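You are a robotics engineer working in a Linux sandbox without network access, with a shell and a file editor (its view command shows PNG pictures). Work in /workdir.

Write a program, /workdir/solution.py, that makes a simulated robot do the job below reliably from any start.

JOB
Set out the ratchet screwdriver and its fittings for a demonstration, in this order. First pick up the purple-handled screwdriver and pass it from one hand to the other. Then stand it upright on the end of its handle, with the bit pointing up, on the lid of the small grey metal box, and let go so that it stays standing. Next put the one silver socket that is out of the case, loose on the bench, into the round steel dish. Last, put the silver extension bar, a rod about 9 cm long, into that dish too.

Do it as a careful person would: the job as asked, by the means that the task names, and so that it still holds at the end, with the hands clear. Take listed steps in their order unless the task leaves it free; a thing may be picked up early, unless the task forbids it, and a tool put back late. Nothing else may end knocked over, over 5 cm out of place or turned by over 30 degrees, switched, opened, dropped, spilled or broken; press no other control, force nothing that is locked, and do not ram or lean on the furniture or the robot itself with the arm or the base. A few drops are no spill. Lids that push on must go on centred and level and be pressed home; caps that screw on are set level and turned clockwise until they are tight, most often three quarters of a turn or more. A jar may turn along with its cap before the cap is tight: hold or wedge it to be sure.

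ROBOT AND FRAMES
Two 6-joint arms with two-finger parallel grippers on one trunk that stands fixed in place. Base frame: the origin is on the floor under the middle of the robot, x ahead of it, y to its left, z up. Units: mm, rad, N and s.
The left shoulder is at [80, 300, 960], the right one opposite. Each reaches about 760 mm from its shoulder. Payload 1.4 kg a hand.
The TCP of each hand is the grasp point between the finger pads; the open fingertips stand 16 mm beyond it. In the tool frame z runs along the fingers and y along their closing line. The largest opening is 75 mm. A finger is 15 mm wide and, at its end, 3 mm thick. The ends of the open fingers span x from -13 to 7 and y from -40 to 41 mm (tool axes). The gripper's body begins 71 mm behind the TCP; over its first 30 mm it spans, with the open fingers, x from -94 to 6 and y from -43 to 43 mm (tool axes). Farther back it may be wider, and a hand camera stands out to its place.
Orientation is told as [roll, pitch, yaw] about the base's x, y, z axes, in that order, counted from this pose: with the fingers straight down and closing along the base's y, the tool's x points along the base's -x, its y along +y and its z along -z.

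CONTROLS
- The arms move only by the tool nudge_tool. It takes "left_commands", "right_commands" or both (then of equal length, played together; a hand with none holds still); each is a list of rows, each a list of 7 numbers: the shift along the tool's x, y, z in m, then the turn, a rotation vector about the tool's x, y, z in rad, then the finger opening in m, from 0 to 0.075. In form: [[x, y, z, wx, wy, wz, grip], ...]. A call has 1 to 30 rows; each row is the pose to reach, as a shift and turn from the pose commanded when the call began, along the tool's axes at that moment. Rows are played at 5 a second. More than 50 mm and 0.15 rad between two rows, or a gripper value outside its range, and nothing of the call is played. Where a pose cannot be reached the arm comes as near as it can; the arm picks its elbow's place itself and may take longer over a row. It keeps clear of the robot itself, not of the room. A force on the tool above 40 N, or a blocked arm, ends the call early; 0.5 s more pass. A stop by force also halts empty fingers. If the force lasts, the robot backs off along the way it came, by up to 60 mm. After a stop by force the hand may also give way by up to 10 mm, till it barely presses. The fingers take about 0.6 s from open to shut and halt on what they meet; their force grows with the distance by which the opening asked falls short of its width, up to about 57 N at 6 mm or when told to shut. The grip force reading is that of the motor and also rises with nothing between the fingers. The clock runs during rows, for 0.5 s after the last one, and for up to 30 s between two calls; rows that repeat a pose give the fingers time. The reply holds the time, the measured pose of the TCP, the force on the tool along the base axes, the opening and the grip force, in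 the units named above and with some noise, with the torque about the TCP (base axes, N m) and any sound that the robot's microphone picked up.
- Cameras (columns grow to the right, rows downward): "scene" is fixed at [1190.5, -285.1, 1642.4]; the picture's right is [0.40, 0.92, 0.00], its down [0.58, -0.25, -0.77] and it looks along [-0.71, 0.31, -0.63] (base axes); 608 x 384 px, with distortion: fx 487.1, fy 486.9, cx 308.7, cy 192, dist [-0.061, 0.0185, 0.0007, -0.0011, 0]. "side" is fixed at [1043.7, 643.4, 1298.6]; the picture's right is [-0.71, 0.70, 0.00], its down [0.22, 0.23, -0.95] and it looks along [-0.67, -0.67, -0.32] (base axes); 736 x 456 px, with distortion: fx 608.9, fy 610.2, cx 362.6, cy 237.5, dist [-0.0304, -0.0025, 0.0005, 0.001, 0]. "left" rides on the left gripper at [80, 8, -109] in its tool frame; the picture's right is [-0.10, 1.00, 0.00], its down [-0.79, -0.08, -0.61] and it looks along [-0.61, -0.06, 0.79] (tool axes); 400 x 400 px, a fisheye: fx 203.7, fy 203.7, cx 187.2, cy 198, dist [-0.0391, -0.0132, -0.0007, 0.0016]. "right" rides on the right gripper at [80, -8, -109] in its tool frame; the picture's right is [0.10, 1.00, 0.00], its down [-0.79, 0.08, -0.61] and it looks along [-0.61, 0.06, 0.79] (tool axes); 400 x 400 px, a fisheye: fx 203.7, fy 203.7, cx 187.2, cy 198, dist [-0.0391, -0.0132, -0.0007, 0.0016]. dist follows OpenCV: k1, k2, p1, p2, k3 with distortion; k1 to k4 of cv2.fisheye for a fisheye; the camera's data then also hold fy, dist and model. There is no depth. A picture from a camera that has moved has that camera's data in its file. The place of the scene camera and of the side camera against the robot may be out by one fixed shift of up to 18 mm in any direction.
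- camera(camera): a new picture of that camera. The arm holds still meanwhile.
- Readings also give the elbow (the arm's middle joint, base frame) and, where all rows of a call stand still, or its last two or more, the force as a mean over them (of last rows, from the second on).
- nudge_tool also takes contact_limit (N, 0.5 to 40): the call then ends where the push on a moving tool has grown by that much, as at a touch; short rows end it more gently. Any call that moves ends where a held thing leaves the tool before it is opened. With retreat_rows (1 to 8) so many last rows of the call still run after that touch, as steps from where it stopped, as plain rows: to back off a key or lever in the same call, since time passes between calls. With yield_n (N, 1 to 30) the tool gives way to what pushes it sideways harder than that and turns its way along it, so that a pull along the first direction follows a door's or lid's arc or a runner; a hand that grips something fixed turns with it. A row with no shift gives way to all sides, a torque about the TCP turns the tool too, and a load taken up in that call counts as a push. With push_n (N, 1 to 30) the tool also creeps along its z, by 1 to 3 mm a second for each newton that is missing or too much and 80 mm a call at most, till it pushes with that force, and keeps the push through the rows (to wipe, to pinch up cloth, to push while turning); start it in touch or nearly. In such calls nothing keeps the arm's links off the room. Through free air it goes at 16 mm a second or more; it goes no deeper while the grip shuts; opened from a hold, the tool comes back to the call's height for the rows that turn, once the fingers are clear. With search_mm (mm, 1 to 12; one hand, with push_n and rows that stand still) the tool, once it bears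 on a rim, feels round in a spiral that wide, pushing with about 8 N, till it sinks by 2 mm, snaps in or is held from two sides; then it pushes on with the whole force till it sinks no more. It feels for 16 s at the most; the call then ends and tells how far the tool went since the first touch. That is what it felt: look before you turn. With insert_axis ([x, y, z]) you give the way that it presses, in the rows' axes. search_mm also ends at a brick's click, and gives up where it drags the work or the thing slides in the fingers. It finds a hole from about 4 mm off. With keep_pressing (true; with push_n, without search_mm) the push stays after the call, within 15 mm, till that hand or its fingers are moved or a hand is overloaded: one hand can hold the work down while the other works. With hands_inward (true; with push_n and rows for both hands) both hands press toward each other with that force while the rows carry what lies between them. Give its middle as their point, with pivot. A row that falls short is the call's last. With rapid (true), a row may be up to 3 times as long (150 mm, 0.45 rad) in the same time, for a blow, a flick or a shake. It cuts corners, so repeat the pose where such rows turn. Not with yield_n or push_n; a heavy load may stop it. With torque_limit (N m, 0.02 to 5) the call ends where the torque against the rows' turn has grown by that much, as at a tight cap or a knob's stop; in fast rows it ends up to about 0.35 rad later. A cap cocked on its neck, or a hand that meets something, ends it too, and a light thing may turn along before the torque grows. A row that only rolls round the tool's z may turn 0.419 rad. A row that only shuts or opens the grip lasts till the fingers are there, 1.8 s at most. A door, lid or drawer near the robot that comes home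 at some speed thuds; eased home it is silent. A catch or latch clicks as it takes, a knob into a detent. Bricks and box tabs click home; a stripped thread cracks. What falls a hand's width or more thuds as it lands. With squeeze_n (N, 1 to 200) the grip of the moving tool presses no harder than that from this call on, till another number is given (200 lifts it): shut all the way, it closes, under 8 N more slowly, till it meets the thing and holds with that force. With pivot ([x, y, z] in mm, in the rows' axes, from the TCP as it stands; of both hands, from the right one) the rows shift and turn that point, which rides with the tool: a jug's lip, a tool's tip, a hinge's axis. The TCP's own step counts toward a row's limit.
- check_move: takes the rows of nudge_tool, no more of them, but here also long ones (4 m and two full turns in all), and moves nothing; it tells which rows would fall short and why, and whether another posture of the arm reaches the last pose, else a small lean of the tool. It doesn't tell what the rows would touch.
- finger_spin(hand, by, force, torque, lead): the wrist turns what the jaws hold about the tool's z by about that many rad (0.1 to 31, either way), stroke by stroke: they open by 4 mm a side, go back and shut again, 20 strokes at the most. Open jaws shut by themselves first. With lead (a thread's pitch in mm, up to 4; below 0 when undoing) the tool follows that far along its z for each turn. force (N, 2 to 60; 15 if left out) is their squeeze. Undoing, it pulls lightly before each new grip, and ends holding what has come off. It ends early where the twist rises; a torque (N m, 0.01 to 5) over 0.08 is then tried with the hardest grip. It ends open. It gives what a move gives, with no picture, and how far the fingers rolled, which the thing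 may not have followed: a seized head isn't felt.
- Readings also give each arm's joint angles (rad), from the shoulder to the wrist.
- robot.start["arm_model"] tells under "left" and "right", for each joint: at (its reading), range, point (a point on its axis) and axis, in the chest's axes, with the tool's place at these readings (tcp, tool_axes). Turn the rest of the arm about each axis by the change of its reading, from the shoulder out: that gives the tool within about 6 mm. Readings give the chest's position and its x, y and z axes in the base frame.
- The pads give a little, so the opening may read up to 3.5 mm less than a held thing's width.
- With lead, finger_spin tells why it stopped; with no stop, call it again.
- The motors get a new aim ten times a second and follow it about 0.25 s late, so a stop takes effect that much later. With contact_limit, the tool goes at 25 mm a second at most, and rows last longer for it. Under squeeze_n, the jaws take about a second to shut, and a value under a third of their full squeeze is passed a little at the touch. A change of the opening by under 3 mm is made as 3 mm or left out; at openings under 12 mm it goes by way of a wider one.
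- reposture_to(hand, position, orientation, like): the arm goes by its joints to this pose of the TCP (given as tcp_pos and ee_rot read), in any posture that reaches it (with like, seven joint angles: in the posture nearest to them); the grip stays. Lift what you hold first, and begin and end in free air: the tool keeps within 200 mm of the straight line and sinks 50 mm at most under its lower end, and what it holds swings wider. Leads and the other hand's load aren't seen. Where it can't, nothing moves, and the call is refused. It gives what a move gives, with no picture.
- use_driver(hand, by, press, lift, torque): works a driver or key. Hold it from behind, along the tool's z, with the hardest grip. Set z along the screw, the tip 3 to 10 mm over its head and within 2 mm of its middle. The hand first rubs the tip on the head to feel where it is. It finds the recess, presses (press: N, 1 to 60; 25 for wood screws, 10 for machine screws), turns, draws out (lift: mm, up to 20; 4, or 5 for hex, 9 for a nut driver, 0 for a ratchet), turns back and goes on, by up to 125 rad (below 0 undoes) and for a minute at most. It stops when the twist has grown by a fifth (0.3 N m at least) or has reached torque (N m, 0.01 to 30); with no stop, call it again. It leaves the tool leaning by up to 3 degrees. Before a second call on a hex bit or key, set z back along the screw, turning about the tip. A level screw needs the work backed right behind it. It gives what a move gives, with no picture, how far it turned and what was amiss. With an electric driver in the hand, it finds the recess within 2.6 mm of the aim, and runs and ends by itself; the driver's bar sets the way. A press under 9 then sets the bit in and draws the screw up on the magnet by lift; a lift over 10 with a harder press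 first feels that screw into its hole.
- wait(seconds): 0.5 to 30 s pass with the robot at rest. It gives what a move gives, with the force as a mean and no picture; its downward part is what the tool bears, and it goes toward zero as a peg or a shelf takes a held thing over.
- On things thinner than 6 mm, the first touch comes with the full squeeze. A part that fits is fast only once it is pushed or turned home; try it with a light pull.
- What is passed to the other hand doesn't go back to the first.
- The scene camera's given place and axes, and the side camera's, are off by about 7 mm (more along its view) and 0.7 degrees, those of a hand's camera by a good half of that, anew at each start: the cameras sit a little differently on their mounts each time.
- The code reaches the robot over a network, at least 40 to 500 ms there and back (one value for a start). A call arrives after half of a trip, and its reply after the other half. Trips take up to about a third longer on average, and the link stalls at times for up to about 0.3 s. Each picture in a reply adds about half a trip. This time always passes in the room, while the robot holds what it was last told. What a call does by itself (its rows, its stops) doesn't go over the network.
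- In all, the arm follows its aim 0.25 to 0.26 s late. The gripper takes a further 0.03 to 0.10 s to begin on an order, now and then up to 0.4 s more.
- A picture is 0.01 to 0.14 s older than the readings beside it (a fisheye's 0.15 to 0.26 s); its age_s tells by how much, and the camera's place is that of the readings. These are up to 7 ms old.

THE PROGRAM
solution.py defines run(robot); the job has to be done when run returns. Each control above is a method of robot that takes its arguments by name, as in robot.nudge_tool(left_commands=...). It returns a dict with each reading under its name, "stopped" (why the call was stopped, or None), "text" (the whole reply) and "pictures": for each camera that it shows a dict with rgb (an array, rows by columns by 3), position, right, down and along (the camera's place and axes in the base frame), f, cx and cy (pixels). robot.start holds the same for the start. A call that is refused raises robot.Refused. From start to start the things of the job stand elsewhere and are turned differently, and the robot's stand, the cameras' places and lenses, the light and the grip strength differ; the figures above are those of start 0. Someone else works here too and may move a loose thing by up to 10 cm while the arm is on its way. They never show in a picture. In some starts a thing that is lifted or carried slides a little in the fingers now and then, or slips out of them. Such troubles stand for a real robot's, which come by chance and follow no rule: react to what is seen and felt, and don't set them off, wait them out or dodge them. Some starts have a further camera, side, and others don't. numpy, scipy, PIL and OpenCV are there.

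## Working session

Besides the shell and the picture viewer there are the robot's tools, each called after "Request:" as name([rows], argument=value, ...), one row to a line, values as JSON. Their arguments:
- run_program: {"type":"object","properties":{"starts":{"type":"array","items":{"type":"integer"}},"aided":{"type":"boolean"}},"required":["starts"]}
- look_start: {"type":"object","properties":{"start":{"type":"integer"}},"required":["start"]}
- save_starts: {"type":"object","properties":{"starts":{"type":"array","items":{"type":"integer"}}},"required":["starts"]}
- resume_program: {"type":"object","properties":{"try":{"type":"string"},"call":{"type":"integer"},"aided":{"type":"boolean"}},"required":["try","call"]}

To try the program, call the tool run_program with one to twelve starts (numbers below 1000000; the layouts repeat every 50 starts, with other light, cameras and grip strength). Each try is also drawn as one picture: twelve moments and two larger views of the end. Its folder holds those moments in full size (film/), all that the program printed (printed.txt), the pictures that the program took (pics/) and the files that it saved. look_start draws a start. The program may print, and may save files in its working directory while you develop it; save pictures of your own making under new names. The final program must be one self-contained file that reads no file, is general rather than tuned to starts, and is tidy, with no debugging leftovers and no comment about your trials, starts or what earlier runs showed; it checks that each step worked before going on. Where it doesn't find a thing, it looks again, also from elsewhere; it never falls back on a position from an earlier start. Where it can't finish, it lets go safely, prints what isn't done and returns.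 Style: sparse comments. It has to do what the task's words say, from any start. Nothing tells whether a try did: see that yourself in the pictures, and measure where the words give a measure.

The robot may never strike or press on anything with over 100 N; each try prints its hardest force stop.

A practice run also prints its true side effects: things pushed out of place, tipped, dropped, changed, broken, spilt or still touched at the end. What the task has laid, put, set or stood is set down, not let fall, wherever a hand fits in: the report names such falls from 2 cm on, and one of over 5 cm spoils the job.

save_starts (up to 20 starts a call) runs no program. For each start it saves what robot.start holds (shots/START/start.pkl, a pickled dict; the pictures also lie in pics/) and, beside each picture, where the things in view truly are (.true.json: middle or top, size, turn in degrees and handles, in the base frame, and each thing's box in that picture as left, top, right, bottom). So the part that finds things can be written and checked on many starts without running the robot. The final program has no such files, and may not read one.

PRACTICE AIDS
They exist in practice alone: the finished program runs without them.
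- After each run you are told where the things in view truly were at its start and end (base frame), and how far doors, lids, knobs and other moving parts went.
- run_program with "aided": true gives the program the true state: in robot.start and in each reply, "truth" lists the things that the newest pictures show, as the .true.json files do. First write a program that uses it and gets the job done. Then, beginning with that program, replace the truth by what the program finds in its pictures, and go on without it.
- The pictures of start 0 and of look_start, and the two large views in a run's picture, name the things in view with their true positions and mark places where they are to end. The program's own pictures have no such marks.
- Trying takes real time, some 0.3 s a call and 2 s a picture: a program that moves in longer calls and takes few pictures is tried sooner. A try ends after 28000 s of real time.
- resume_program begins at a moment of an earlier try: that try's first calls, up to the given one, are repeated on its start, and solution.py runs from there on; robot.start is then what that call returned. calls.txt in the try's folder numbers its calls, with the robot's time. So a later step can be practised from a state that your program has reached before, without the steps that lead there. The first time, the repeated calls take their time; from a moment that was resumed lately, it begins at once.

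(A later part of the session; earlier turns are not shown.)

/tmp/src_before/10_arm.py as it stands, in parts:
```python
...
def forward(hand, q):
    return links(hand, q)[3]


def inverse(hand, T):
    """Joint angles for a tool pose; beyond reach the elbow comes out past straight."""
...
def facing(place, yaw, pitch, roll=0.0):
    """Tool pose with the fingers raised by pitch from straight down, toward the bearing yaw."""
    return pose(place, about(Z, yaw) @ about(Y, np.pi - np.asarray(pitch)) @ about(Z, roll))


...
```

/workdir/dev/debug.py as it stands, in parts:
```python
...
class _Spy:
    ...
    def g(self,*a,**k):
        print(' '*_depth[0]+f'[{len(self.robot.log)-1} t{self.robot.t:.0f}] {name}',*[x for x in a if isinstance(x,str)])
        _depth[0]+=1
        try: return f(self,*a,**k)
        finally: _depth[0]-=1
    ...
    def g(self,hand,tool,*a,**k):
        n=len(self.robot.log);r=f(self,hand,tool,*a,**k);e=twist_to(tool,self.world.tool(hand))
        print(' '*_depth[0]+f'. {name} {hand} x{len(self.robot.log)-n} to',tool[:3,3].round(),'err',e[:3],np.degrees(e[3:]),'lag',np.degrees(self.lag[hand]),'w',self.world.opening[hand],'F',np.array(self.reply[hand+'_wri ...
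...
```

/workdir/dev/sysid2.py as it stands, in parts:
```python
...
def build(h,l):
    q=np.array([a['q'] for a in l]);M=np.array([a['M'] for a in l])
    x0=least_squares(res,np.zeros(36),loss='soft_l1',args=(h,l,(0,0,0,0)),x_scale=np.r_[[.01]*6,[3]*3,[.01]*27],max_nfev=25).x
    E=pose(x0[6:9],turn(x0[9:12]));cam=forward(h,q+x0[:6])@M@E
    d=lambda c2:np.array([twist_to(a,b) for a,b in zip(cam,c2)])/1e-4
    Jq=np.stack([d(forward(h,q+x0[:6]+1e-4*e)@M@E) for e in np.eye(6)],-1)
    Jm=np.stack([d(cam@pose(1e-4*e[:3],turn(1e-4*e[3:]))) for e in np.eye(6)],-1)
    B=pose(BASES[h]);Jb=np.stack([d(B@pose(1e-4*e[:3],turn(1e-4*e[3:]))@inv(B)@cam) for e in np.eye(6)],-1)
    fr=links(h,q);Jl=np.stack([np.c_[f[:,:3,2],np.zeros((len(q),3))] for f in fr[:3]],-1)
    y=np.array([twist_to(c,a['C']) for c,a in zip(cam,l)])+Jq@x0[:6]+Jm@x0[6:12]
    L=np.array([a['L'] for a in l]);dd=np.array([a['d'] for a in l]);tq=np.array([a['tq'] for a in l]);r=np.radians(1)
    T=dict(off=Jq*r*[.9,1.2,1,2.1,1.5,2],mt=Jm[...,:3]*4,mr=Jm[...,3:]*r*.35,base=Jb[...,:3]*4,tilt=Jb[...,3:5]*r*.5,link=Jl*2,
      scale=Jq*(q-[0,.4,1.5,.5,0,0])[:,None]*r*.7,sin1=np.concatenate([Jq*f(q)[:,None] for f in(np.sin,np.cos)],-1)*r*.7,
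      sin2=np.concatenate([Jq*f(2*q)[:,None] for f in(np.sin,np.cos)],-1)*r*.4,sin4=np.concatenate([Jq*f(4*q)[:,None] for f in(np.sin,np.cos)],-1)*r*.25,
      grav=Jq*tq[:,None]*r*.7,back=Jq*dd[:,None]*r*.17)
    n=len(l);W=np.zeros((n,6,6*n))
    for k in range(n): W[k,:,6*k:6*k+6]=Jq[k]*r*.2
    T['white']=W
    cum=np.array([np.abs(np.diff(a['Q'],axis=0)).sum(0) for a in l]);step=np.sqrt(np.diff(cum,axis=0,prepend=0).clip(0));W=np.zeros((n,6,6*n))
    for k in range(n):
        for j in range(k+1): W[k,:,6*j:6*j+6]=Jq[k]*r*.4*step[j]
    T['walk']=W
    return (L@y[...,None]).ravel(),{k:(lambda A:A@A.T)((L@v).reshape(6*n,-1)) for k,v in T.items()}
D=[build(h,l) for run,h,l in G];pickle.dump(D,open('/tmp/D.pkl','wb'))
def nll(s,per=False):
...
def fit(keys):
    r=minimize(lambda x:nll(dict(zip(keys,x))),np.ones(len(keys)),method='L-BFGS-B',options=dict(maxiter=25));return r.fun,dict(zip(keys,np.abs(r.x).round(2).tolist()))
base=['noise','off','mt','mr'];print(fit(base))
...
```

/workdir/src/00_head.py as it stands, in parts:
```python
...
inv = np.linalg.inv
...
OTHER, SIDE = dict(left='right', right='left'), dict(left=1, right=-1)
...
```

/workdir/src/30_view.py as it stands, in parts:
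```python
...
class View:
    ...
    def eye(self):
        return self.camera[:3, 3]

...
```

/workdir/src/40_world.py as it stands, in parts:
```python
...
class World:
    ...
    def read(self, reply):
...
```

```bash
cd /workdir; export OMP_NUM_THREADS=1; cat > dev/sysid3.py <<'E'
src=open('dev/sysid2.py').read().split('D=[build')[0].replace("return (L@y[...,None]).ravel(),{k:(lambda A:A@A.T)((L@v).reshape(6*n,-1)) for k,v in T.items()}","return (L@y[...,None]).ravel(),{k:(L@v).reshape(6*n,-1) for k,v in T.items()}")
exec(src)
from scipy.optimize import minimize
np.set_printoptions(precision=2,suppress=True,linewidth=200)
D=[(h,*build(h,l),l[0]['Q'][0]) for run,h,l in G];r=np.radians(1)
def Jh(h,q): return (forward(h,q+1e-5*np.eye(6))[:,:3,3]-forward(h,q)[:3,3]).T/1e-5
def design(h,A,q0,p):
    q=q0 if p.get('start') else inverse(h,facing([p['hx'],p['hy']*SIDE[h],p['hz']],0,p['hp']))
    off=A['off']/np.array([.9,1.2,1,2.1,1.5,2])-p['k']*A['base']/4@Jh(h,q)*r
    return np.hstack([off*[p[f'o{i}'] for i in range(6)],A['mt']/4*[p['mx'],p['mx'],p['mz']],A['mr']/.35*p['mr'],A['base']/4*[p['bx'],p['bx'],p['bz']],A['tilt']/.5*p['tilt'],A['link']/2*p['link'],A['grav']/.7*p['grav'],A['back']/.17*p['back'],A['white']/.2*p['white'],A['walk']/.4*p['walk']]),off
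def nll(p,show=False):
    t=0;F=0;g=0
    for h,y,A,q0 in D:
        J,off=design(h,A,q0,p);S=J@J.T+p['noise']**2*np.eye(len(y));c=np.linalg.cholesky(S)
        s=SIDE[h];M=np.hstack([off*[s,1,1,1,s,s],A['mt']/4*[1,s,1],A['base']/4,A['tilt']/.5*[s,1],A['grav'][:,1:]/.7])[:,:p.get('means',0)]
        z=np.linalg.solve(c,np.c_[y,M]);t+=.5*z[:,0]@z[:,0]+np.log(np.diag(c)).sum();F=F+z[:,1:].T@z[:,1:];g=g+z[:,1:].T@z[:,0]
    if p.get('means'):
        F=F+np.eye(len(F))/4;m=np.linalg.solve(F,g);t-=.5*g@m
        if show: print('means',m,'\n   sd',np.sqrt(np.diag(inv(F))))
    return t
P=dict(noise=.87,o0=.7,o1=1,o2=1,o3=2.3,o4=1.5,o5=2,mx=3,mz=6,mr=.35,bx=4,bz=4,tilt=.4,link=1,grav=.35,back=.05,white=.05,walk=.05,k=1,hx=300,hy=300,hz=885,hp=0)
def fit(keys,**kw):
    p={**P,**kw};sc=np.array([max(abs(p[k]),.1) for k in keys])
    s=minimize(lambda x:nll({**p,**dict(zip(keys,x*sc))}),np.array([p[k] for k in keys])/sc,method='L-BFGS-B',options=dict(maxiter=22));p.update(zip(keys,s.x*sc));nll(p,True)
    print(round(s.fun,1),kw,{k:round(abs(float(p[k])),2) for k in keys},flush=True)
if __name__=='m':
    fit(['bx','bz'],k=0);fit(['bx','bz']);fit(['bx','bz'],start=1);fit(['bx','bz','k','hp','hx']);fit(['bx','bz','k','hp','hx'],means=19)
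    fit(['noise','o0','o1','o2','o3','o4','o5','mx','mz','mr','bx','bz','tilt','link','grav','back','white','walk'],means=19)
    fit(['noise','o0','o1','o2','o3','o4','o5','mx','mz','mr','bx','bz','back','white','walk'],tilt=0,link=0,grav=0,means=12)
E
python3 dev/sysid3.py
```

```text
1965.2 {'k': 0} {'bx': 8.23, 'bz': 2.25}
1884.5 {} {'bx': 1.9, 'bz': 0.65}
1911.6 {'start': 1} {'bx': 3.99, 'bz': 0.0}
1878.7 {} {'bx': 1.76, 'bz': 0.0, 'k': 0.93, 'hp': 0.04, 'hx': 398.03}
means [ 0.17  0.33  0.09  0.2   0.18  0.17 -0.18 -0.52 -2.64 -1.82  0.87  1.7   0.12 -0.51  0.41 -0.03  0.35  0.91  0.34] 
   sd [0.14 0.22 0.32 0.44 0.28 0.38 0.6  0.58 1.01 1.08 0.33 0.74 0.08 0.09 0.1  0.31 0.21 0.16 0.15]
1808.2 {'means': 19} {'bx': 1.15, 'bz': 0.0, 'k': 0.91, 'hp': 0.05, 'hx': 277.23}
means [ 0.17  0.37 -0.04  0.23  0.23  0.17 -0.03 -0.26 -2.56 -1.44  0.43  1.4   0.12 -0.57  0.39  0.14  0.33  0.99  0.37] 
   sd [0.07 0.09 0.22 0.49 0.25 0.35 0.44 0.41 0.85 1.02 0.33 0.7  0.04 0.05 0.06 0.26 0.17 0.12 0.12]
1681.5 {'means': 19} {'noise': 0.89, 'o0': 0.31, 'o1': 0.0, 'o2': 0.0, 'o3': 2.64, 'o4': 1.32, 'o5': 1.87, 'mx': 2.05, 'mz': 4.83, 'mr': 0.34, 'bx': 1.37, 'bz': 0.0, 'tilt': 0.14, 'link': 0.39, 'grav': 0.01, 'back': 0.04, 'white': 0.0, 'walk': 0.03}
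means [ 0.27  0.75 -0.39  0.32  0.27  0.35  0.15  0.03 -3.49 -1.17  0.76  1.82] 
   sd [0.07 0.06 0.1  0.48 0.24 0.35 0.48 0.43 0.87 0.35 0.3  0.24]
1858.6 {'tilt': 0, 'link': 0, 'grav': 0, 'means': 12} {'noise': 0.89, 'o0': 0.31, 'o1': 0.0, 'o2': 0.0, 'o3': 2.59, 'o4': 1.26, 'o5': 1.84, 'mx': 2.21, 'mz': 4.95, 'mr': 0.4, 'bx': 0.95, 'bz': 0.0, 'back': 0.05, 'white': 0.0, 'walk': 0.12}
```

```bash
cd /workdir; wc -l src/*.py dev/*.py; cat src/00_head.py src/10_arm.py
```

```text
    84 src/00_head.py
    71 src/10_arm.py
   128 src/20_shapes.py
   231 src/30_view.py
   214 src/40_world.py
   335 src/50_plan.py
   110 src/60_rig.py
   339 src/70_job.py
    30 dev/camerr.py
    17 dev/camu.py
    10 dev/cmp.py
   106 dev/debug.py
    22 dev/e1.py
    42 dev/e2.py
    19 dev/e3.py
    26 dev/e4.py
     6 dev/ed.py
    31 dev/errs.py
    24 dev/errs2.py
    31 dev/est.py
    65 dev/exp_common.py
    37 dev/fing.py
    39 dev/fing2.py
    32 dev/kin0.py
    38 dev/lib.py
     7 dev/logs.py
    11 dev/mont.py
    20 dev/pts.py
    72 dev/reach.py
    22 dev/replay.py
    51 dev/shape.py
    16 dev/show.py
    10 dev/state.py
    39 dev/sysid.py
    37 dev/sysid2.py
    29 dev/sysid3.py
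    34 dev/sysid_data.py
    27 dev/t_cand.py
    20 dev/t_false.py
    41 dev/t_gal.py
    16 dev/t_plan.py
    35 dev/t_reg.py
    19 dev/t_rel.py
    16 dev/t_seq.py
    15 dev/t_static.py
    14 dev/tr.py
    22 dev/track.py
    12 dev/zoom.py
  2672 total
"""Pass the screwdriver between the hands, stand it on the box, and put the socket and the bar in the dish."""
import copy

import cv2
import numpy as np
from scipy.spatial.distance import cdist
from scipy.spatial.transform import Rotation

X, Y, Z = np.eye(3)
inv = np.linalg.inv
BENCH, LID, DISH_FLOOR, DISH_RIM = 900.0, 943.0, 913.0, 942.0
HANDS = TAKER, GIVER = 'left', 'right'
OTHER, SIDE = dict(left='right', right='left'), dict(left=1, right=-1)


class Trouble(Exception):
    pass


# ---------------------------------------------------------------- geometry

def turn(vector):
    vector = np.asarray(vector, float)
    return Rotation.from_rotvec(vector.reshape(-1, 3)).as_matrix().reshape(vector.shape + (3,))


def about(axis, angle):
    return turn(np.asarray(angle, float)[..., None] * axis)


def pose(place, axes=np.eye(3)):
    place = np.asarray(place, float)
    T = np.zeros(np.broadcast_shapes(place.shape[:-1], axes.shape[:-2]) + (4, 4))
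    T[..., :3, :3], T[..., :3, 3], T[..., 3, 3] = axes, place, 1
    return T


def apply(T, points):
    return points @ np.swapaxes(T[..., :3, :3], -1, -2) + T[..., None, :3, 3]


def shifted(T, step):
    return pose(T[..., :3, 3] + step, T[..., :3, :3])


def twisted(T, twist):
    return pose(T[..., :3, 3] + twist[..., :3], turn(twist[..., 3:]) @ T[..., :3, :3])


def twist_to(A, B):
    return np.r_[B[:3, 3] - A[:3, 3], Rotation.from_matrix(B[:3, :3] @ A[:3, :3].T).as_rotvec()]


def unit(v):
    return v / np.maximum(np.linalg.norm(v, axis=-1, keepdims=True), 1e-9)


def skew(v):
    return np.cross(np.eye(3), v)


def aligning(a, b):
    axis = np.cross(a, b)
    return turn(unit(axis) * np.arctan2(np.linalg.norm(axis), a @ b))


def squared(axis, toward):
    """Axes with z along axis and x as near to toward as can be."""
    y = unit(np.cross(axis, toward))
    return np.stack([np.cross(y, axis), y, axis], -1)


def grid(*ranges):
    return [g.ravel().astype(float) for g in np.meshgrid(*ranges, indexing='ij')]


def lying(x, y, z, yaw, slope=0.0):
    """Pose of a round thing whose own z runs along the bench."""
    return pose(np.stack(np.broadcast_arrays(x, y, z), -1), about(Z, yaw) @ about(Y, np.pi / 2 - slope))


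def doubt(shift, degrees):
    return np.diag(np.r_[shift * np.ones(3), np.radians(degrees) * np.ones(3)] ** 2)

# ---------------------------------------------------------------- arms

BASES = dict(left=np.array([60, 300, 960.0]), right=np.array([60, -300, 960.0]))
UPPER, FORE, WRIST, STRAIGHT = 264.0, 252.3, 73.8, 0.24
TCP = np.array([44, 0, 166.5])
LOWEST = np.array([-2.0, -1.2, STRAIGHT + 0.25, -1.48, -1.46, -1.98])
HIGHEST = np.array([2.0, 1.9, 2.6, 1.48, 1.46, 1.98])
WIDE = 75.0


def links(hand, q):
    """Frames of the upper arm, the forearm, the wrist and the tool."""
    yaw, shoulder, elbow, pitch, swing, roll = np.moveaxis(q, -1, 0)
    base = about(Z, yaw)
    upper = pose(BASES[hand] + 20 * base[..., 0], base @ about(Y, shoulder))
    fore = upper @ pose(UPPER * Z, about(Y, elbow - STRAIGHT))
    wrist = fore @ pose(FORE * Z, about(Y, pitch + STRAIGHT))
    return upper, fore, wrist, wrist @ pose(WRIST * Z, about(X, swing) @ about(Z, roll)) @ pose(TCP)


def forward(hand, q):
    return links(hand, q)[3]


def inverse(hand, T):
    """Joint angles for a tool pose; beyond reach the elbow comes out past straight."""
    x, y, z = np.moveaxis(T[..., :3, 3] - T[..., :3, :3] @ TCP - BASES[hand], -1, 0)
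    yaw = np.arctan2(y, x)
    M = about(Z, -yaw) @ T[..., :3, :3]
    dip = np.arctan2(M[..., 0, 2], M[..., 2, 2]) % (2 * np.pi)
    out, up = np.hypot(x, y) - 20 - WRIST * np.sin(dip), z - WRIST * np.cos(dip)
    cos = (out ** 2 + up ** 2 - UPPER ** 2 - FORE ** 2) / (2 * UPPER * FORE)
    bend = np.arccos(np.clip(cos, -1, 1)) - np.maximum(cos - 1, 0)
    shoulder = np.arctan2(out, up) - np.arctan2(FORE * np.sin(bend), UPPER + FORE * np.cos(bend))
    return np.stack([yaw, shoulder, bend + STRAIGHT, dip - shoulder - bend - STRAIGHT,
                     -np.arcsin(np.clip(M[..., 1, 2], -1, 1)), np.arctan2(M[..., 1, 0], M[..., 1, 1])], -1)


def bearing(hand, point):
    return np.arctan2(point[1] - BASES[hand][1], point[0] - BASES[hand][0])


def facing(place, yaw, pitch, roll=0.0):
    """Tool pose with the fingers raised by pitch from straight down, toward the bearing yaw."""
    return pose(place, about(Z, yaw) @ about(Y, np.pi - np.asarray(pitch)) @ about(Z, roll))


def finger_balls(side, opening):
    z = np.array([14.5, 10, 5, -1, -8, -16, -25, -35, -46, -58])
    r = np.interp(-z, [-15, 11, 26, 58], [1.5, 3.5, 6.5, 12])
    back = np.interp(-z, [-16, -9, 24, 40, 58], [-7, -13, -35, -48, -92])
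    return np.vstack([np.c_[7 - r + share * (back - 7 + 2 * r), side * (opening / 2 + r), z, r] for share in (0, 0.5, 1)])


def arm_parts(opening):
    """The arm as convex groups of balls (x, y, z, radius), each with the link that carries it."""
    parts = [(3, finger_balls(-1, opening)), (3, finger_balls(1, opening)),
             (3, [(x, y, -76, 14) for x in (-8, -44, -82) for y in (-30, 0, 30)]),
             (3, [(-44, 0, z, 31) for z in (-105, -135, -165)] + [(-80, 0, -100, 16)]),
             (3, [(x, 0, -120, 8) for x in (0, 25, 55)] + [(87, y, -116, 16) for y in (-8, 8)]),
             (2, [(0, 0, 0, 40), (0, 0, 37, 40), (-60, 0, WRIST, 46)]),
             (1, [(-55 * (1 - t), 0, FORE * t, 38) for t in np.linspace(0.2, 0.9, 6)]),
             (0, [(0, 0, UPPER * t, 38) for t in np.linspace(0.1, 0.85, 5)] + [(0, 0, UPPER, 48)])]
    return [(link, np.array(balls, float)) for link, balls in parts]


def arm_balls(hand, q, opening):
    frames = links(hand, q)
    return [(apply(frames[link], balls[:, :3]), balls[:, 3]) for link, balls in arm_parts(opening)]
```

```bash
cd /workdir; cat src/20_shapes.py src/30_view.py
```

```text
# ---------------------------------------------------------------- shapes

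BOX = np.array([60, 40, (LID - BENCH) / 2])
# Round things as cylinders along their own z: from, to, radius.
SECTIONS = dict(driver=[(0, 8, 13), (8, 121.5, 17), (121.5, 220, 5)], socket=[(-12.5, 12.5, 9)],
                bar=[(-44.5, 0, 6), (0, 44.5, 4.6)], dish=[(0, DISH_RIM - BENCH, 76)])
HANDLE = [(9, 14.8), (15, 15.7), (25, 16.4), (38, 16.7), (55, 16.2), (70, 14.7), (85, 13.6), (95, 14.4), (103, 16.5)]
FINGER = np.array([(7.7, 22.9, -53.4), (7.4, 18.6, -40.4), (7.2, 12.9, -26.4), (6.9, 7, -11.4), (6.6, 4.9, 1.6),
                   (6.4, 2.7, 15), (6.3, 0.6, 16.5), (3.6, 0, 16.6), (-4.9, 0, 16.2), (-11.4, 0, 9.2),
                   (-19.7, 0, -0.9), (-26.1, 0, -11.1), (-34.2, 0, -24.2), (-44.7, 0, -39.4)])


def skin(name):
    """Points on a thing's surface, in convex groups."""
    if name == 'box':
        return [np.stack(grid((-1, 1), (-1, 1), (0, 2)), 1) * BOX]
    groups = []
    for low, high, radius in SECTIONS[name]:
        angle, height = grid(np.arange(8) * np.pi / 4, np.linspace(low, high, 2 + int((high - low) / 30)))
        groups.append(np.c_[radius * np.cos(angle), radius * np.sin(angle), height])
    return groups


def distance(name, T, points):
    x, y, z = np.moveaxis((points - T[:3, 3]) @ T[:3, :3], -1, 0)

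    def outside(*excess):
        return np.sqrt(sum(np.maximum(e, 0) ** 2 for e in excess)) + np.minimum(np.max(excess, 0), 0)

    if name == 'box':
        return outside(np.abs(x) - BOX[0], np.abs(y) - BOX[1], z - 2 * BOX[2])
    rho = np.hypot(x, y)
    if name == 'dish':
        floor, rim = DISH_FLOOR - BENCH, DISH_RIM - BENCH - 1
        up = np.clip(z, 0, rim)
        return np.minimum(np.hypot(rho - np.interp(up, [floor, rim], [66, 74]), z - up) - 2, outside(rho - 66, z - floor))
    return np.min([outside(rho - r, np.maximum(low - z, z - high)) for low, high, r in SECTIONS[name]], 0)


# An outline is rows of: point, tangent, direction into the thing, colour expected there.
STRIPED, METAL, PURPLE, DARK, ANY = range(5)


def edge_rows(points, tangent, inward, colour):
    return np.hstack(np.broadcast_arrays(points, tangent, inward) + (np.full((len(points), 1), colour),))


def flanks(eye, profile, colour, step):
    """Both sides of the silhouette of a turned part, given as (height, radius) pairs."""
    heights, radii = np.array(profile, float).T
    s = np.arange(heights[0], heights[-1] + 0.01, step)
    r = np.interp(s, heights, radii)
    slope = np.gradient(r, s)
    cos = (r + slope * (eye[2] - s)) / np.hypot(*eye[:2])
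    s, r, slope, cos = (v[np.abs(cos) < 0.9] for v in (s, r, slope, cos))
    rows = []
    for side in (-1, 1):
        angle = np.arctan2(eye[1], eye[0]) + side * np.arccos(cos)
        out = np.c_[np.cos(angle), np.sin(angle), 0 * s]
        rows.append(edge_rows(out * r[:, None] + s[:, None] * Z, out * slope[:, None] + Z, -out, colour))
    return np.vstack(rows)


def ring(eye, height, radius, colour, count, arc=np.pi, far=False, inward=None):
    angle = np.arctan2(eye[1], eye[0]) + np.pi * far + arc * np.linspace(-1, 1, count, endpoint=arc < np.pi)
    out = np.c_[np.cos(angle), np.sin(angle), 0 * angle]
    return edge_rows(out * radius + height * Z, np.cross(Z, out), -out if inward is None else inward, colour)


def rod_end(eye, height, radius, count):
    side = np.sign(height)
    return ring(eye, height, radius, METAL, count, 1.1, side * (eye[2] - height) > 0, -side * Z)


def driver_outline(eye):
    rows = np.vstack([
        flanks(eye, HANDLE, STRIPED, 3), flanks(eye, [(111, 17), (119, 17)], ANY, 4),
        flanks(eye, [(130, 3.7), (178, 3.7)], ANY, 4), flanks(eye, [(184, 5), (205, 5)], ANY, 3),
        ring(eye, 7.5, 14.5, PURPLE, 13, 1.0, inward=Z), ring(eye, 107.3, 16.8, PURPLE, 13, 1.0, inward=-Z)])
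    for height, radius in (*HANDLE, (107, 16.5), (121, 17)):
        way = (height - rows[:, 2:3]) / (eye[2] - rows[:, 2:3])
        crossing = np.linalg.norm(rows[:, :2] + way * (eye[:2] - rows[:, :2]), axis=1)
        rows = rows[(way[:, 0] < 0.01) | (way[:, 0] > 1) | (crossing > radius - 0.3)]
    return rows


def socket_outline(eye):
    rows = [flanks(eye, [(-10, 8.8), (10, 8.8)], METAL, 2), rod_end(eye, -11.8, 8.8, 11), rod_end(eye, 11.8, 8.8, 11)]
    if abs(unit(eye)[2]) > 0.35:
        rows.append(ring(eye, 12.5 * np.sign(eye[2]), 6.9, ANY, 14))
    return np.vstack(rows)


def bar_outline(eye):
    return np.vstack([flanks(eye, [(-40, 5.6), (-4, 5.6)], METAL, 3), flanks(eye, [(3, 4.2), (39, 4.0)], METAL, 3),
                      rod_end(eye, -42.6, 5.6, 8), rod_end(eye, 42.6, 4.0, 8)])


def dish_outline(eye):
    return np.vstack([ring(eye, 41.8, 74.3, METAL, 64), ring(eye, 14.5, 62.3, ANY, 14, 0.9, True)])


def box_outline(eye):
    middle, rows = BOX[2] * Z, []
    for along, u, v in ((0, 1, 2), (1, 0, 2), (2, 0, 1)):
        for su, sv in ((-1, -1), (-1, 1), (1, -1), (1, 1)):
            faces = sum(s * (eye - middle)[k] > BOX[k] for k, s in ((u, su), (v, sv)))
            if faces == 1 or (faces == 2 and along < 2):
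                out = su * np.eye(3)[u] + sv * np.eye(3)[v]
                run = np.arange(7 - BOX[along], BOX[along] - 6, 5)[:, None] * np.eye(3)[along]
                corner = middle + out * (BOX - (0.6 if along == 2 else 0))
                rows.append(edge_rows(corner + run, np.eye(3)[along], -out, METAL if faces == 1 else ANY))
    return np.vstack(rows)


def fingers_outline(eye):
    rows = []
    for side in (-1, 1):
        corners = (FINGER + WIDE / 2 * Y) * [1, side, 1]
        for a, b in zip(corners, corners[1:]):
            points = a + np.array([[1], [3], [5]]) / 6 * (b - a)
            rows.append(edge_rows(points, unit(b - a), [0, side * 42, -15] - (a + b) / 2, DARK))
    return np.vstack(rows)


OUTLINES = dict(box=box_outline, dish=dish_outline, driver=driver_outline, bar=bar_outline, socket=socket_outline)



# ---------------------------------------------------------------- pictures

AREA = np.array([[280, -700], [920, 500]])
# Seen from above: height, half length, half width, corner radius, gap to the plain bench around it.
MARKS = dict(box=(LID, 60, 40, 4, 4), dish=(DISH_RIM, 75, 75, 75, 4), socket=(BENCH + 20, 9, 9, 9, 9),
             bar=(BENCH + 6, 44, 5, 2, 7), driver=(BENCH + 16, 50, 14, 6, 10))


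def resting(name, x, y, yaw):
    """The ways in which a thing seen at this spot can rest on the bench."""
    if name == 'driver':
        return [lying(x - 57 * np.cos(yaw), y - 57 * np.sin(yaw), BENCH + 14.5, yaw, 0.03)]
    if name == 'bar':
        return [lying(x, y, BENCH + 5.8, a, -0.03) for a in (yaw, yaw + np.pi)]
    if name == 'socket':
        return [pose([x, y, BENCH + 12.5])] + [lying(x, y, BENCH + 9, a) for a in np.arange(4) * np.pi / 4]
    return [pose([x, y, BENCH], about(Z, yaw))]


def sample(image, uv):
    flat = uv.reshape(-1, uv.shape[-2], 2).astype(np.float32)
    values = cv2.remap(image, flat, None, cv2.INTER_LINEAR, borderMode=cv2.BORDER_REPLICATE)
    return values.reshape(uv.shape[:-1] + image.shape[2:])


def blur(jacobian):
    """By what factor an edge is less certain for being so close that a shape's own error shows."""
    return np.hypot(0.95, 0.5 * np.linalg.norm(jacobian[:, :3], axis=1))


class View:
    def __init__(self, name, picture):
        self.name, self.lens = name, picture
        axes = np.array([picture['right'], picture['down'], picture['along']]).T
        self.stated = pose(picture['position'], Rotation.from_matrix(axes).as_matrix())
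        self.camera = self.stated
        self.rgb = cv2.GaussianBlur(picture['rgb'].astype(np.float32), (0, 0), 0.6)
        r, g, b = np.log(self.rgb + 8).transpose(2, 0, 1)
        v, u = np.indices(g.shape)
        self.field = (np.hypot(u - picture['cx'], v - picture['cy']) < 207) | (picture['model'] != 'fisheye')
        self.cover([])
        warm = r - b
        wood = (warm > 0.25) & (r > g) & (g > b) & (g > np.log(60)) & (self.rgb[..., 0] < 250)
        self.usable = wood.mean() > 0.04 or name in HANDS
        tan, tint, light = (np.median(c[wood]) if wood.any() else 0.0 for c in (warm, g - (r + b) / 2, g))
        metal = np.clip((tan - warm - 0.04) / 0.3, 0, 1)
        purple = np.clip((np.minimum(r, b + 0.1) - g + tint - 0.1) / 0.25, 0, 1)
        striped = cv2.dilate(purple, cv2.getStructuringElement(cv2.MORPH_ELLIPSE, (7, 7)))
        self.colours = np.dstack([striped, metal * (1 - purple), purple, light - g]).astype(np.float32)

    @property
    def eye(self):
        return self.camera[:3, 3]

    def project(self, points):
        x, y, z = np.moveaxis((points - self.eye) @ self.camera[:3, :3], -1, 0)
        k = self.lens['dist']
        if self.lens['model'] == 'fisheye':
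            r = np.maximum(np.hypot(x, y), 1e-9)
            t = np.minimum(np.arctan2(r, z), 1.5)
            scale = t * np.polyval([k[3], k[2], k[1], k[0], 1], t * t) / r
            u, v = x * scale, y * scale
        else:
            x, y = (np.clip(c / np.maximum(z, 1), -1.5, 1.5) for c in (x, y))
            r2 = x * x + y * y
            scale = np.polyval([k[4], k[1], k[0], 1], r2)
            u = x * scale + 2 * k[2] * x * y + k[3] * (r2 + 2 * x * x)
            v = y * scale + 2 * k[3] * x * y + k[2] * (r2 + 2 * y * y)
        return np.stack([self.lens['cx'] + self.lens['f'] * u, self.lens['cy'] + self.lens['fy'] * v], -1)

    def cover(self, groups):
        """Leave out of account what lies behind these convex groups of balls."""
        self.free = self.field.astype(np.float32)
        angle = np.arange(8) * np.pi / 4
        for centres, radii in groups:
            ahead = unit(centres - self.eye) @ self.camera[:3, 2] > 0.25
            rims = np.c_[np.cos(angle), np.sin(angle)] @ self.camera[:3, :2].T * radii[ahead, None, None]
            if ahead.any():
                uv = self.project(centres[ahead, None] + rims).reshape(-1, 2)
                cv2.fillConvexPoly(self.free, cv2.convexHull(np.rint(uv).astype(np.int32)), 0)

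    def shows(self, uv):
        inside = np.all((uv > 2) & (uv < np.array(self.free.shape[::-1]) - 3), -1)
        return inside & (sample(self.free, uv) > 0.9)

    def hues(self, x, y, z):
        """How metal, purple and dark these places are, and whether they are seen."""
        uv = self.project(np.stack(np.broadcast_arrays(x, y, z), -1))
        seen = self.shows(uv).astype(np.float32)
        return *np.moveaxis(sample(self.colours, uv)[..., METAL:], -1, 0) * seen, seen

    def brink(self):
        """Where the bench's near edge runs."""
        x, y = np.meshgrid(np.arange(AREA[0, 0], 390, 3.0), np.arange(*AREA[:, 1], 8.0), indexing='ij')
        metal, purple, dark, seen = self.hues(x, y, BENCH)
        plain = (seen * (metal + purple < 0.3) * (dark < 0.6)).sum(1)
        return x[(seen.sum(1) > 10) & (plain < 0.4 * seen.sum(1)), 0].max(initial=AREA[0, 0])

    def shaft(self, x, y):
        """How plainly a shaft leads away from a handle at this spot, and its bearing."""
        yaw, run = np.arange(120)[:, None] * np.pi / 60, np.arange(85, 155, 7)
        left, middle, right = (self.hues(x + run * np.cos(yaw) - side * np.sin(yaw),
                                         y + run * np.sin(yaw) + side * np.cos(yaw), BENCH + 19) for side in (-25, 0, 25))
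        line = (middle[0] - np.maximum(*(metal + purple + 1 - seen for metal, purple, _, seen in (left, right)))).mean(1)
        return line.max(), yaw[line.argmax(), 0]

    def scan(self, name, area):
        """Likely resting poses of a thing, from its colour against the plain bench around it."""
        height, length, width, corner, gap = MARKS[name]
        cell = 4 if length > 55 else 2
        x, y = np.meshgrid(*(np.arange(low, high, cell, float) for low, high in area.T), indexing='ij')
        metal, purple, dark, seen = self.hues(x, y, height)
        brink = self.brink()
        seen *= x + (x - self.eye[0]) * (height - BENCH) / max(self.eye[2] - height, 1) > brink + 4
        span = int((np.hypot(length, width) + gap + 14) / cell)
        u, v = np.mgrid[-span:span + 1, -span:span + 1] * cell

        def mean(value, zone):
            return cv2.filter2D(value, -1, zone / zone.sum(), borderType=cv2.BORDER_CONSTANT)

        yaws, scores = np.arange(18 if length != width else 1) * np.pi / 18, []
        for yaw in yaws:
            a, b = np.abs(u * np.cos(yaw) + v * np.sin(yaw)), np.abs(v * np.cos(yaw) - u * np.sin(yaw))
            out = np.hypot(np.maximum(a - length + corner, 0), np.maximum(b - width + corner, 0)) - corner
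            around = (out > gap) & (out < gap + 14)
            share = mean(seen, around) + 0.01
            clutter = (mean((metal + purple) * seen, around) + 0.03) / share
            own = purple if name == 'driver' else metal * (seen if length < 45 else 1)
            scores.append(mean(own, out < 0) - clutter * (1 if length > 45 else 2))
        best, turned = np.max(scores, 0), yaws[np.argmax(scores, 0)]
        if name == 'socket':
            best = np.minimum(best, 3 * (cv2.dilate(dark, np.uint8(out < 0)) - mean(dark * seen, around) / share))
        reach = np.hypot(x - BASES['left'][0], np.abs(y) - BASES['left'][1])
        best[(x < brink + 5) | (reach > 740 + 100 * (name == 'dish'))] = 0
        found = []
        for _ in range(4):
            at = np.unravel_index(best.argmax(), best.shape)
            mark, yaw = best[at], turned[at]
            if name == 'driver':
                line, yaw = self.shaft(x[at], y[at])
                mark = min(mark, line)
            if mark > 0.2:
                found += [(mark, T) for T in resting(name, x[at], y[at], yaw)]
            best[np.hypot(x - x[at], y - y[at]) < length + 10] = 0
        return found

    def edges(self, uv, normal, colour, reach):
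        """Place and weight of the edges that cross each normal, which points out of the thing."""
        steps = np.arange(-reach - 2.5, reach + 2.6, 0.5)
        line = uv[:, None] + steps[:, None] * normal[:, None]
        side = normal[:, None, ::-1] * [1, -1]
        rgb = sum(sample(self.rgb, line + k * side) for k in (-1, 0, 1)) / 3
        change = rgb[:, 2:] - rgb[:, :-2]
        mean = change.mean(-1)
        size = np.sqrt(mean ** 2 + 3 * ((change - mean[..., None]) ** 2).sum(-1))
        before, here, after = size[:, 3:-5], size[:, 4:-4], size[:, 5:-3]
        peak = (here > before) & (here >= after)
        place = steps[5:-5] + 0.25 * (before - after) / np.minimum(before - 2 * here + after, -1e-6) * peak
        contrast = (here / (0.03 * rgb[:, 5:-5].mean(-1) + 1.5)) ** 2
        across = np.where(colour == STRIPED, 5, 2)[:, None, None]
        inner, outer = (sample(self.colours, line[:, 5:-5] + k * normal[:, None]) for k in (-2, across))
        step = (inner - outer)[np.arange(len(uv)), :, colour % ANY]
        faint, strong = np.clip(0.5 + 1.5 * step, 0.15, 1), np.clip(0.1 + 2 * step, 0.05, 1)
        match = np.choose(colour[:, None], [strong, faint, strong, strong, 0.7])
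        return place, peak * match * contrast / (1 + contrast)

    def silhouette(self, outline, T):
        """The outline's points, their outward normals in the picture, and the colours expected inside."""
        rows = outline(apply(inv(T), self.eye[None])[0])
        points, tangent, inward = apply(T, rows[:, :3]), rows[:, 3:6] @ T[:3, :3].T, rows[:, 6:9] @ T[:3, :3].T
        uv = self.project(points)
        normal = unit(self.project(points + 0.1 * tangent) - uv)[:, ::-1] * [1, -1]
        normal *= np.where(((self.project(points + 0.1 * inward) - uv) * normal).sum(1) > 0, -1, 1)[:, None]
        return points, normal, rows[:, 9].astype(int)

    def contrast(self, name, T, moves, width):
        """How much more of a thing's colour lies inside its outline than outside, after each of these moves."""
        points, normal, colour = self.silhouette(OUTLINES[name], T)
        uv, normal = self.project(apply(moves, points[colour != ANY])), normal[colour != ANY]
        hue = cv2.GaussianBlur(self.colours[..., PURPLE if name == 'driver' else METAL] * self.free, (0, 0), width / 2)
        inner, outer = uv - 0.7 * width * normal, uv + 1.3 * width * normal
        return ((sample(hue, inner) - sample(hue, outer)) * self.shows(outer)).sum(1) / max(len(normal), 1)

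    def trace(self, outline, T):
        """Visible outline points with their normals, and how far a twist of T moves them along those."""
        points, normal, colour = self.silhouette(outline, T)
        uv = self.project(points)
        slide = np.stack([((self.project(points + 0.1 * axis) - uv) * normal).sum(1) * 10 for axis in np.eye(3)], 1)
        seen = self.shows(uv)
        jacobian = np.hstack([slide, np.cross(points - T[:3, 3], slide)])
        return uv[seen], normal[seen], colour[seen], jacobian[seen], seen.mean()

    def fit(self, outline, prior, spread, start, limit):
        """Fit an outline to the picture's edges: its pose, the information gained, the share that matches."""
        rng = np.random.default_rng(0)
        firmness, T = inv(spread), start
        jacobian = self.trace(outline, T)[3]
        first = np.clip(2.5 * np.sqrt((jacobian @ spread * jacobian).sum(1).max(initial=0)), 4, limit)
        last = np.rint(2 * blur(jacobian).max(initial=1))
        for reach in [r for r in np.rint(first / [1, 2, 4, 8]) if r > last] + [last]:
            uv, normal, colour, jacobian, share = self.trace(outline, T)
            if share < 0.35:
                return T, np.zeros((6, 6)), 0.0
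            place, weight = self.edges(uv, normal, colour, reach)
            away, gain, twist = twist_to(prior, T), 25 / len(uv), np.zeros(6)
            slack = blur(jacobian)[:, None]
            if reach > last:
                offsets = np.arange(-reach - 1, reach + 1.1, 0.5)
                table = (weight[:, None] * np.exp(-(place[:, None] - offsets[:, None]) ** 2 / 1.5 / slack[..., None] ** 2)).max(-1)
                table[:, [0, -1]] = 0
                scatter = inv(firmness + jacobian.T @ jacobian / len(uv) * 12 / reach ** 2)
                for count in (2000, 600, 400, 300, 300):
                    tries = twist + rng.multivariate_normal(np.zeros(6), scatter, count) * rng.uniform(0.2, 1.4, (count, 1))
                    cell = np.clip(np.rint((tries @ jacobian.T - offsets[0]) * 2), 0, len(offsets) - 1).astype(int)
                    score = 3 * gain * table[np.arange(len(uv)), cell].sum(1)
                    score -= 0.5 * ((tries + away) @ firmness * (tries + away)).sum(1)
                    best = tries[np.argsort(-score)[:20]]
                    twist, scatter = best[0], 0.8 * np.cov(best.T) + 0.15 * scatter
            for width in (1.0, 0.8, 0.7, 0.7):
                moved = jacobian @ twist
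                near = weight * np.exp(-0.5 * ((place - moved[:, None]) / (width * slack)) ** 2)
                chosen = np.arange(len(uv)), near.argmax(1)
                weighted = jacobian * near[chosen][:, None] * gain / (0.4 * slack) ** 2
                information = weighted.T @ jacobian
                twist = np.linalg.solve(information + firmness, weighted.T @ place[chosen] - firmness @ away)
            T = twisted(T, twist)
        return T, information, float(near[chosen].mean())
```

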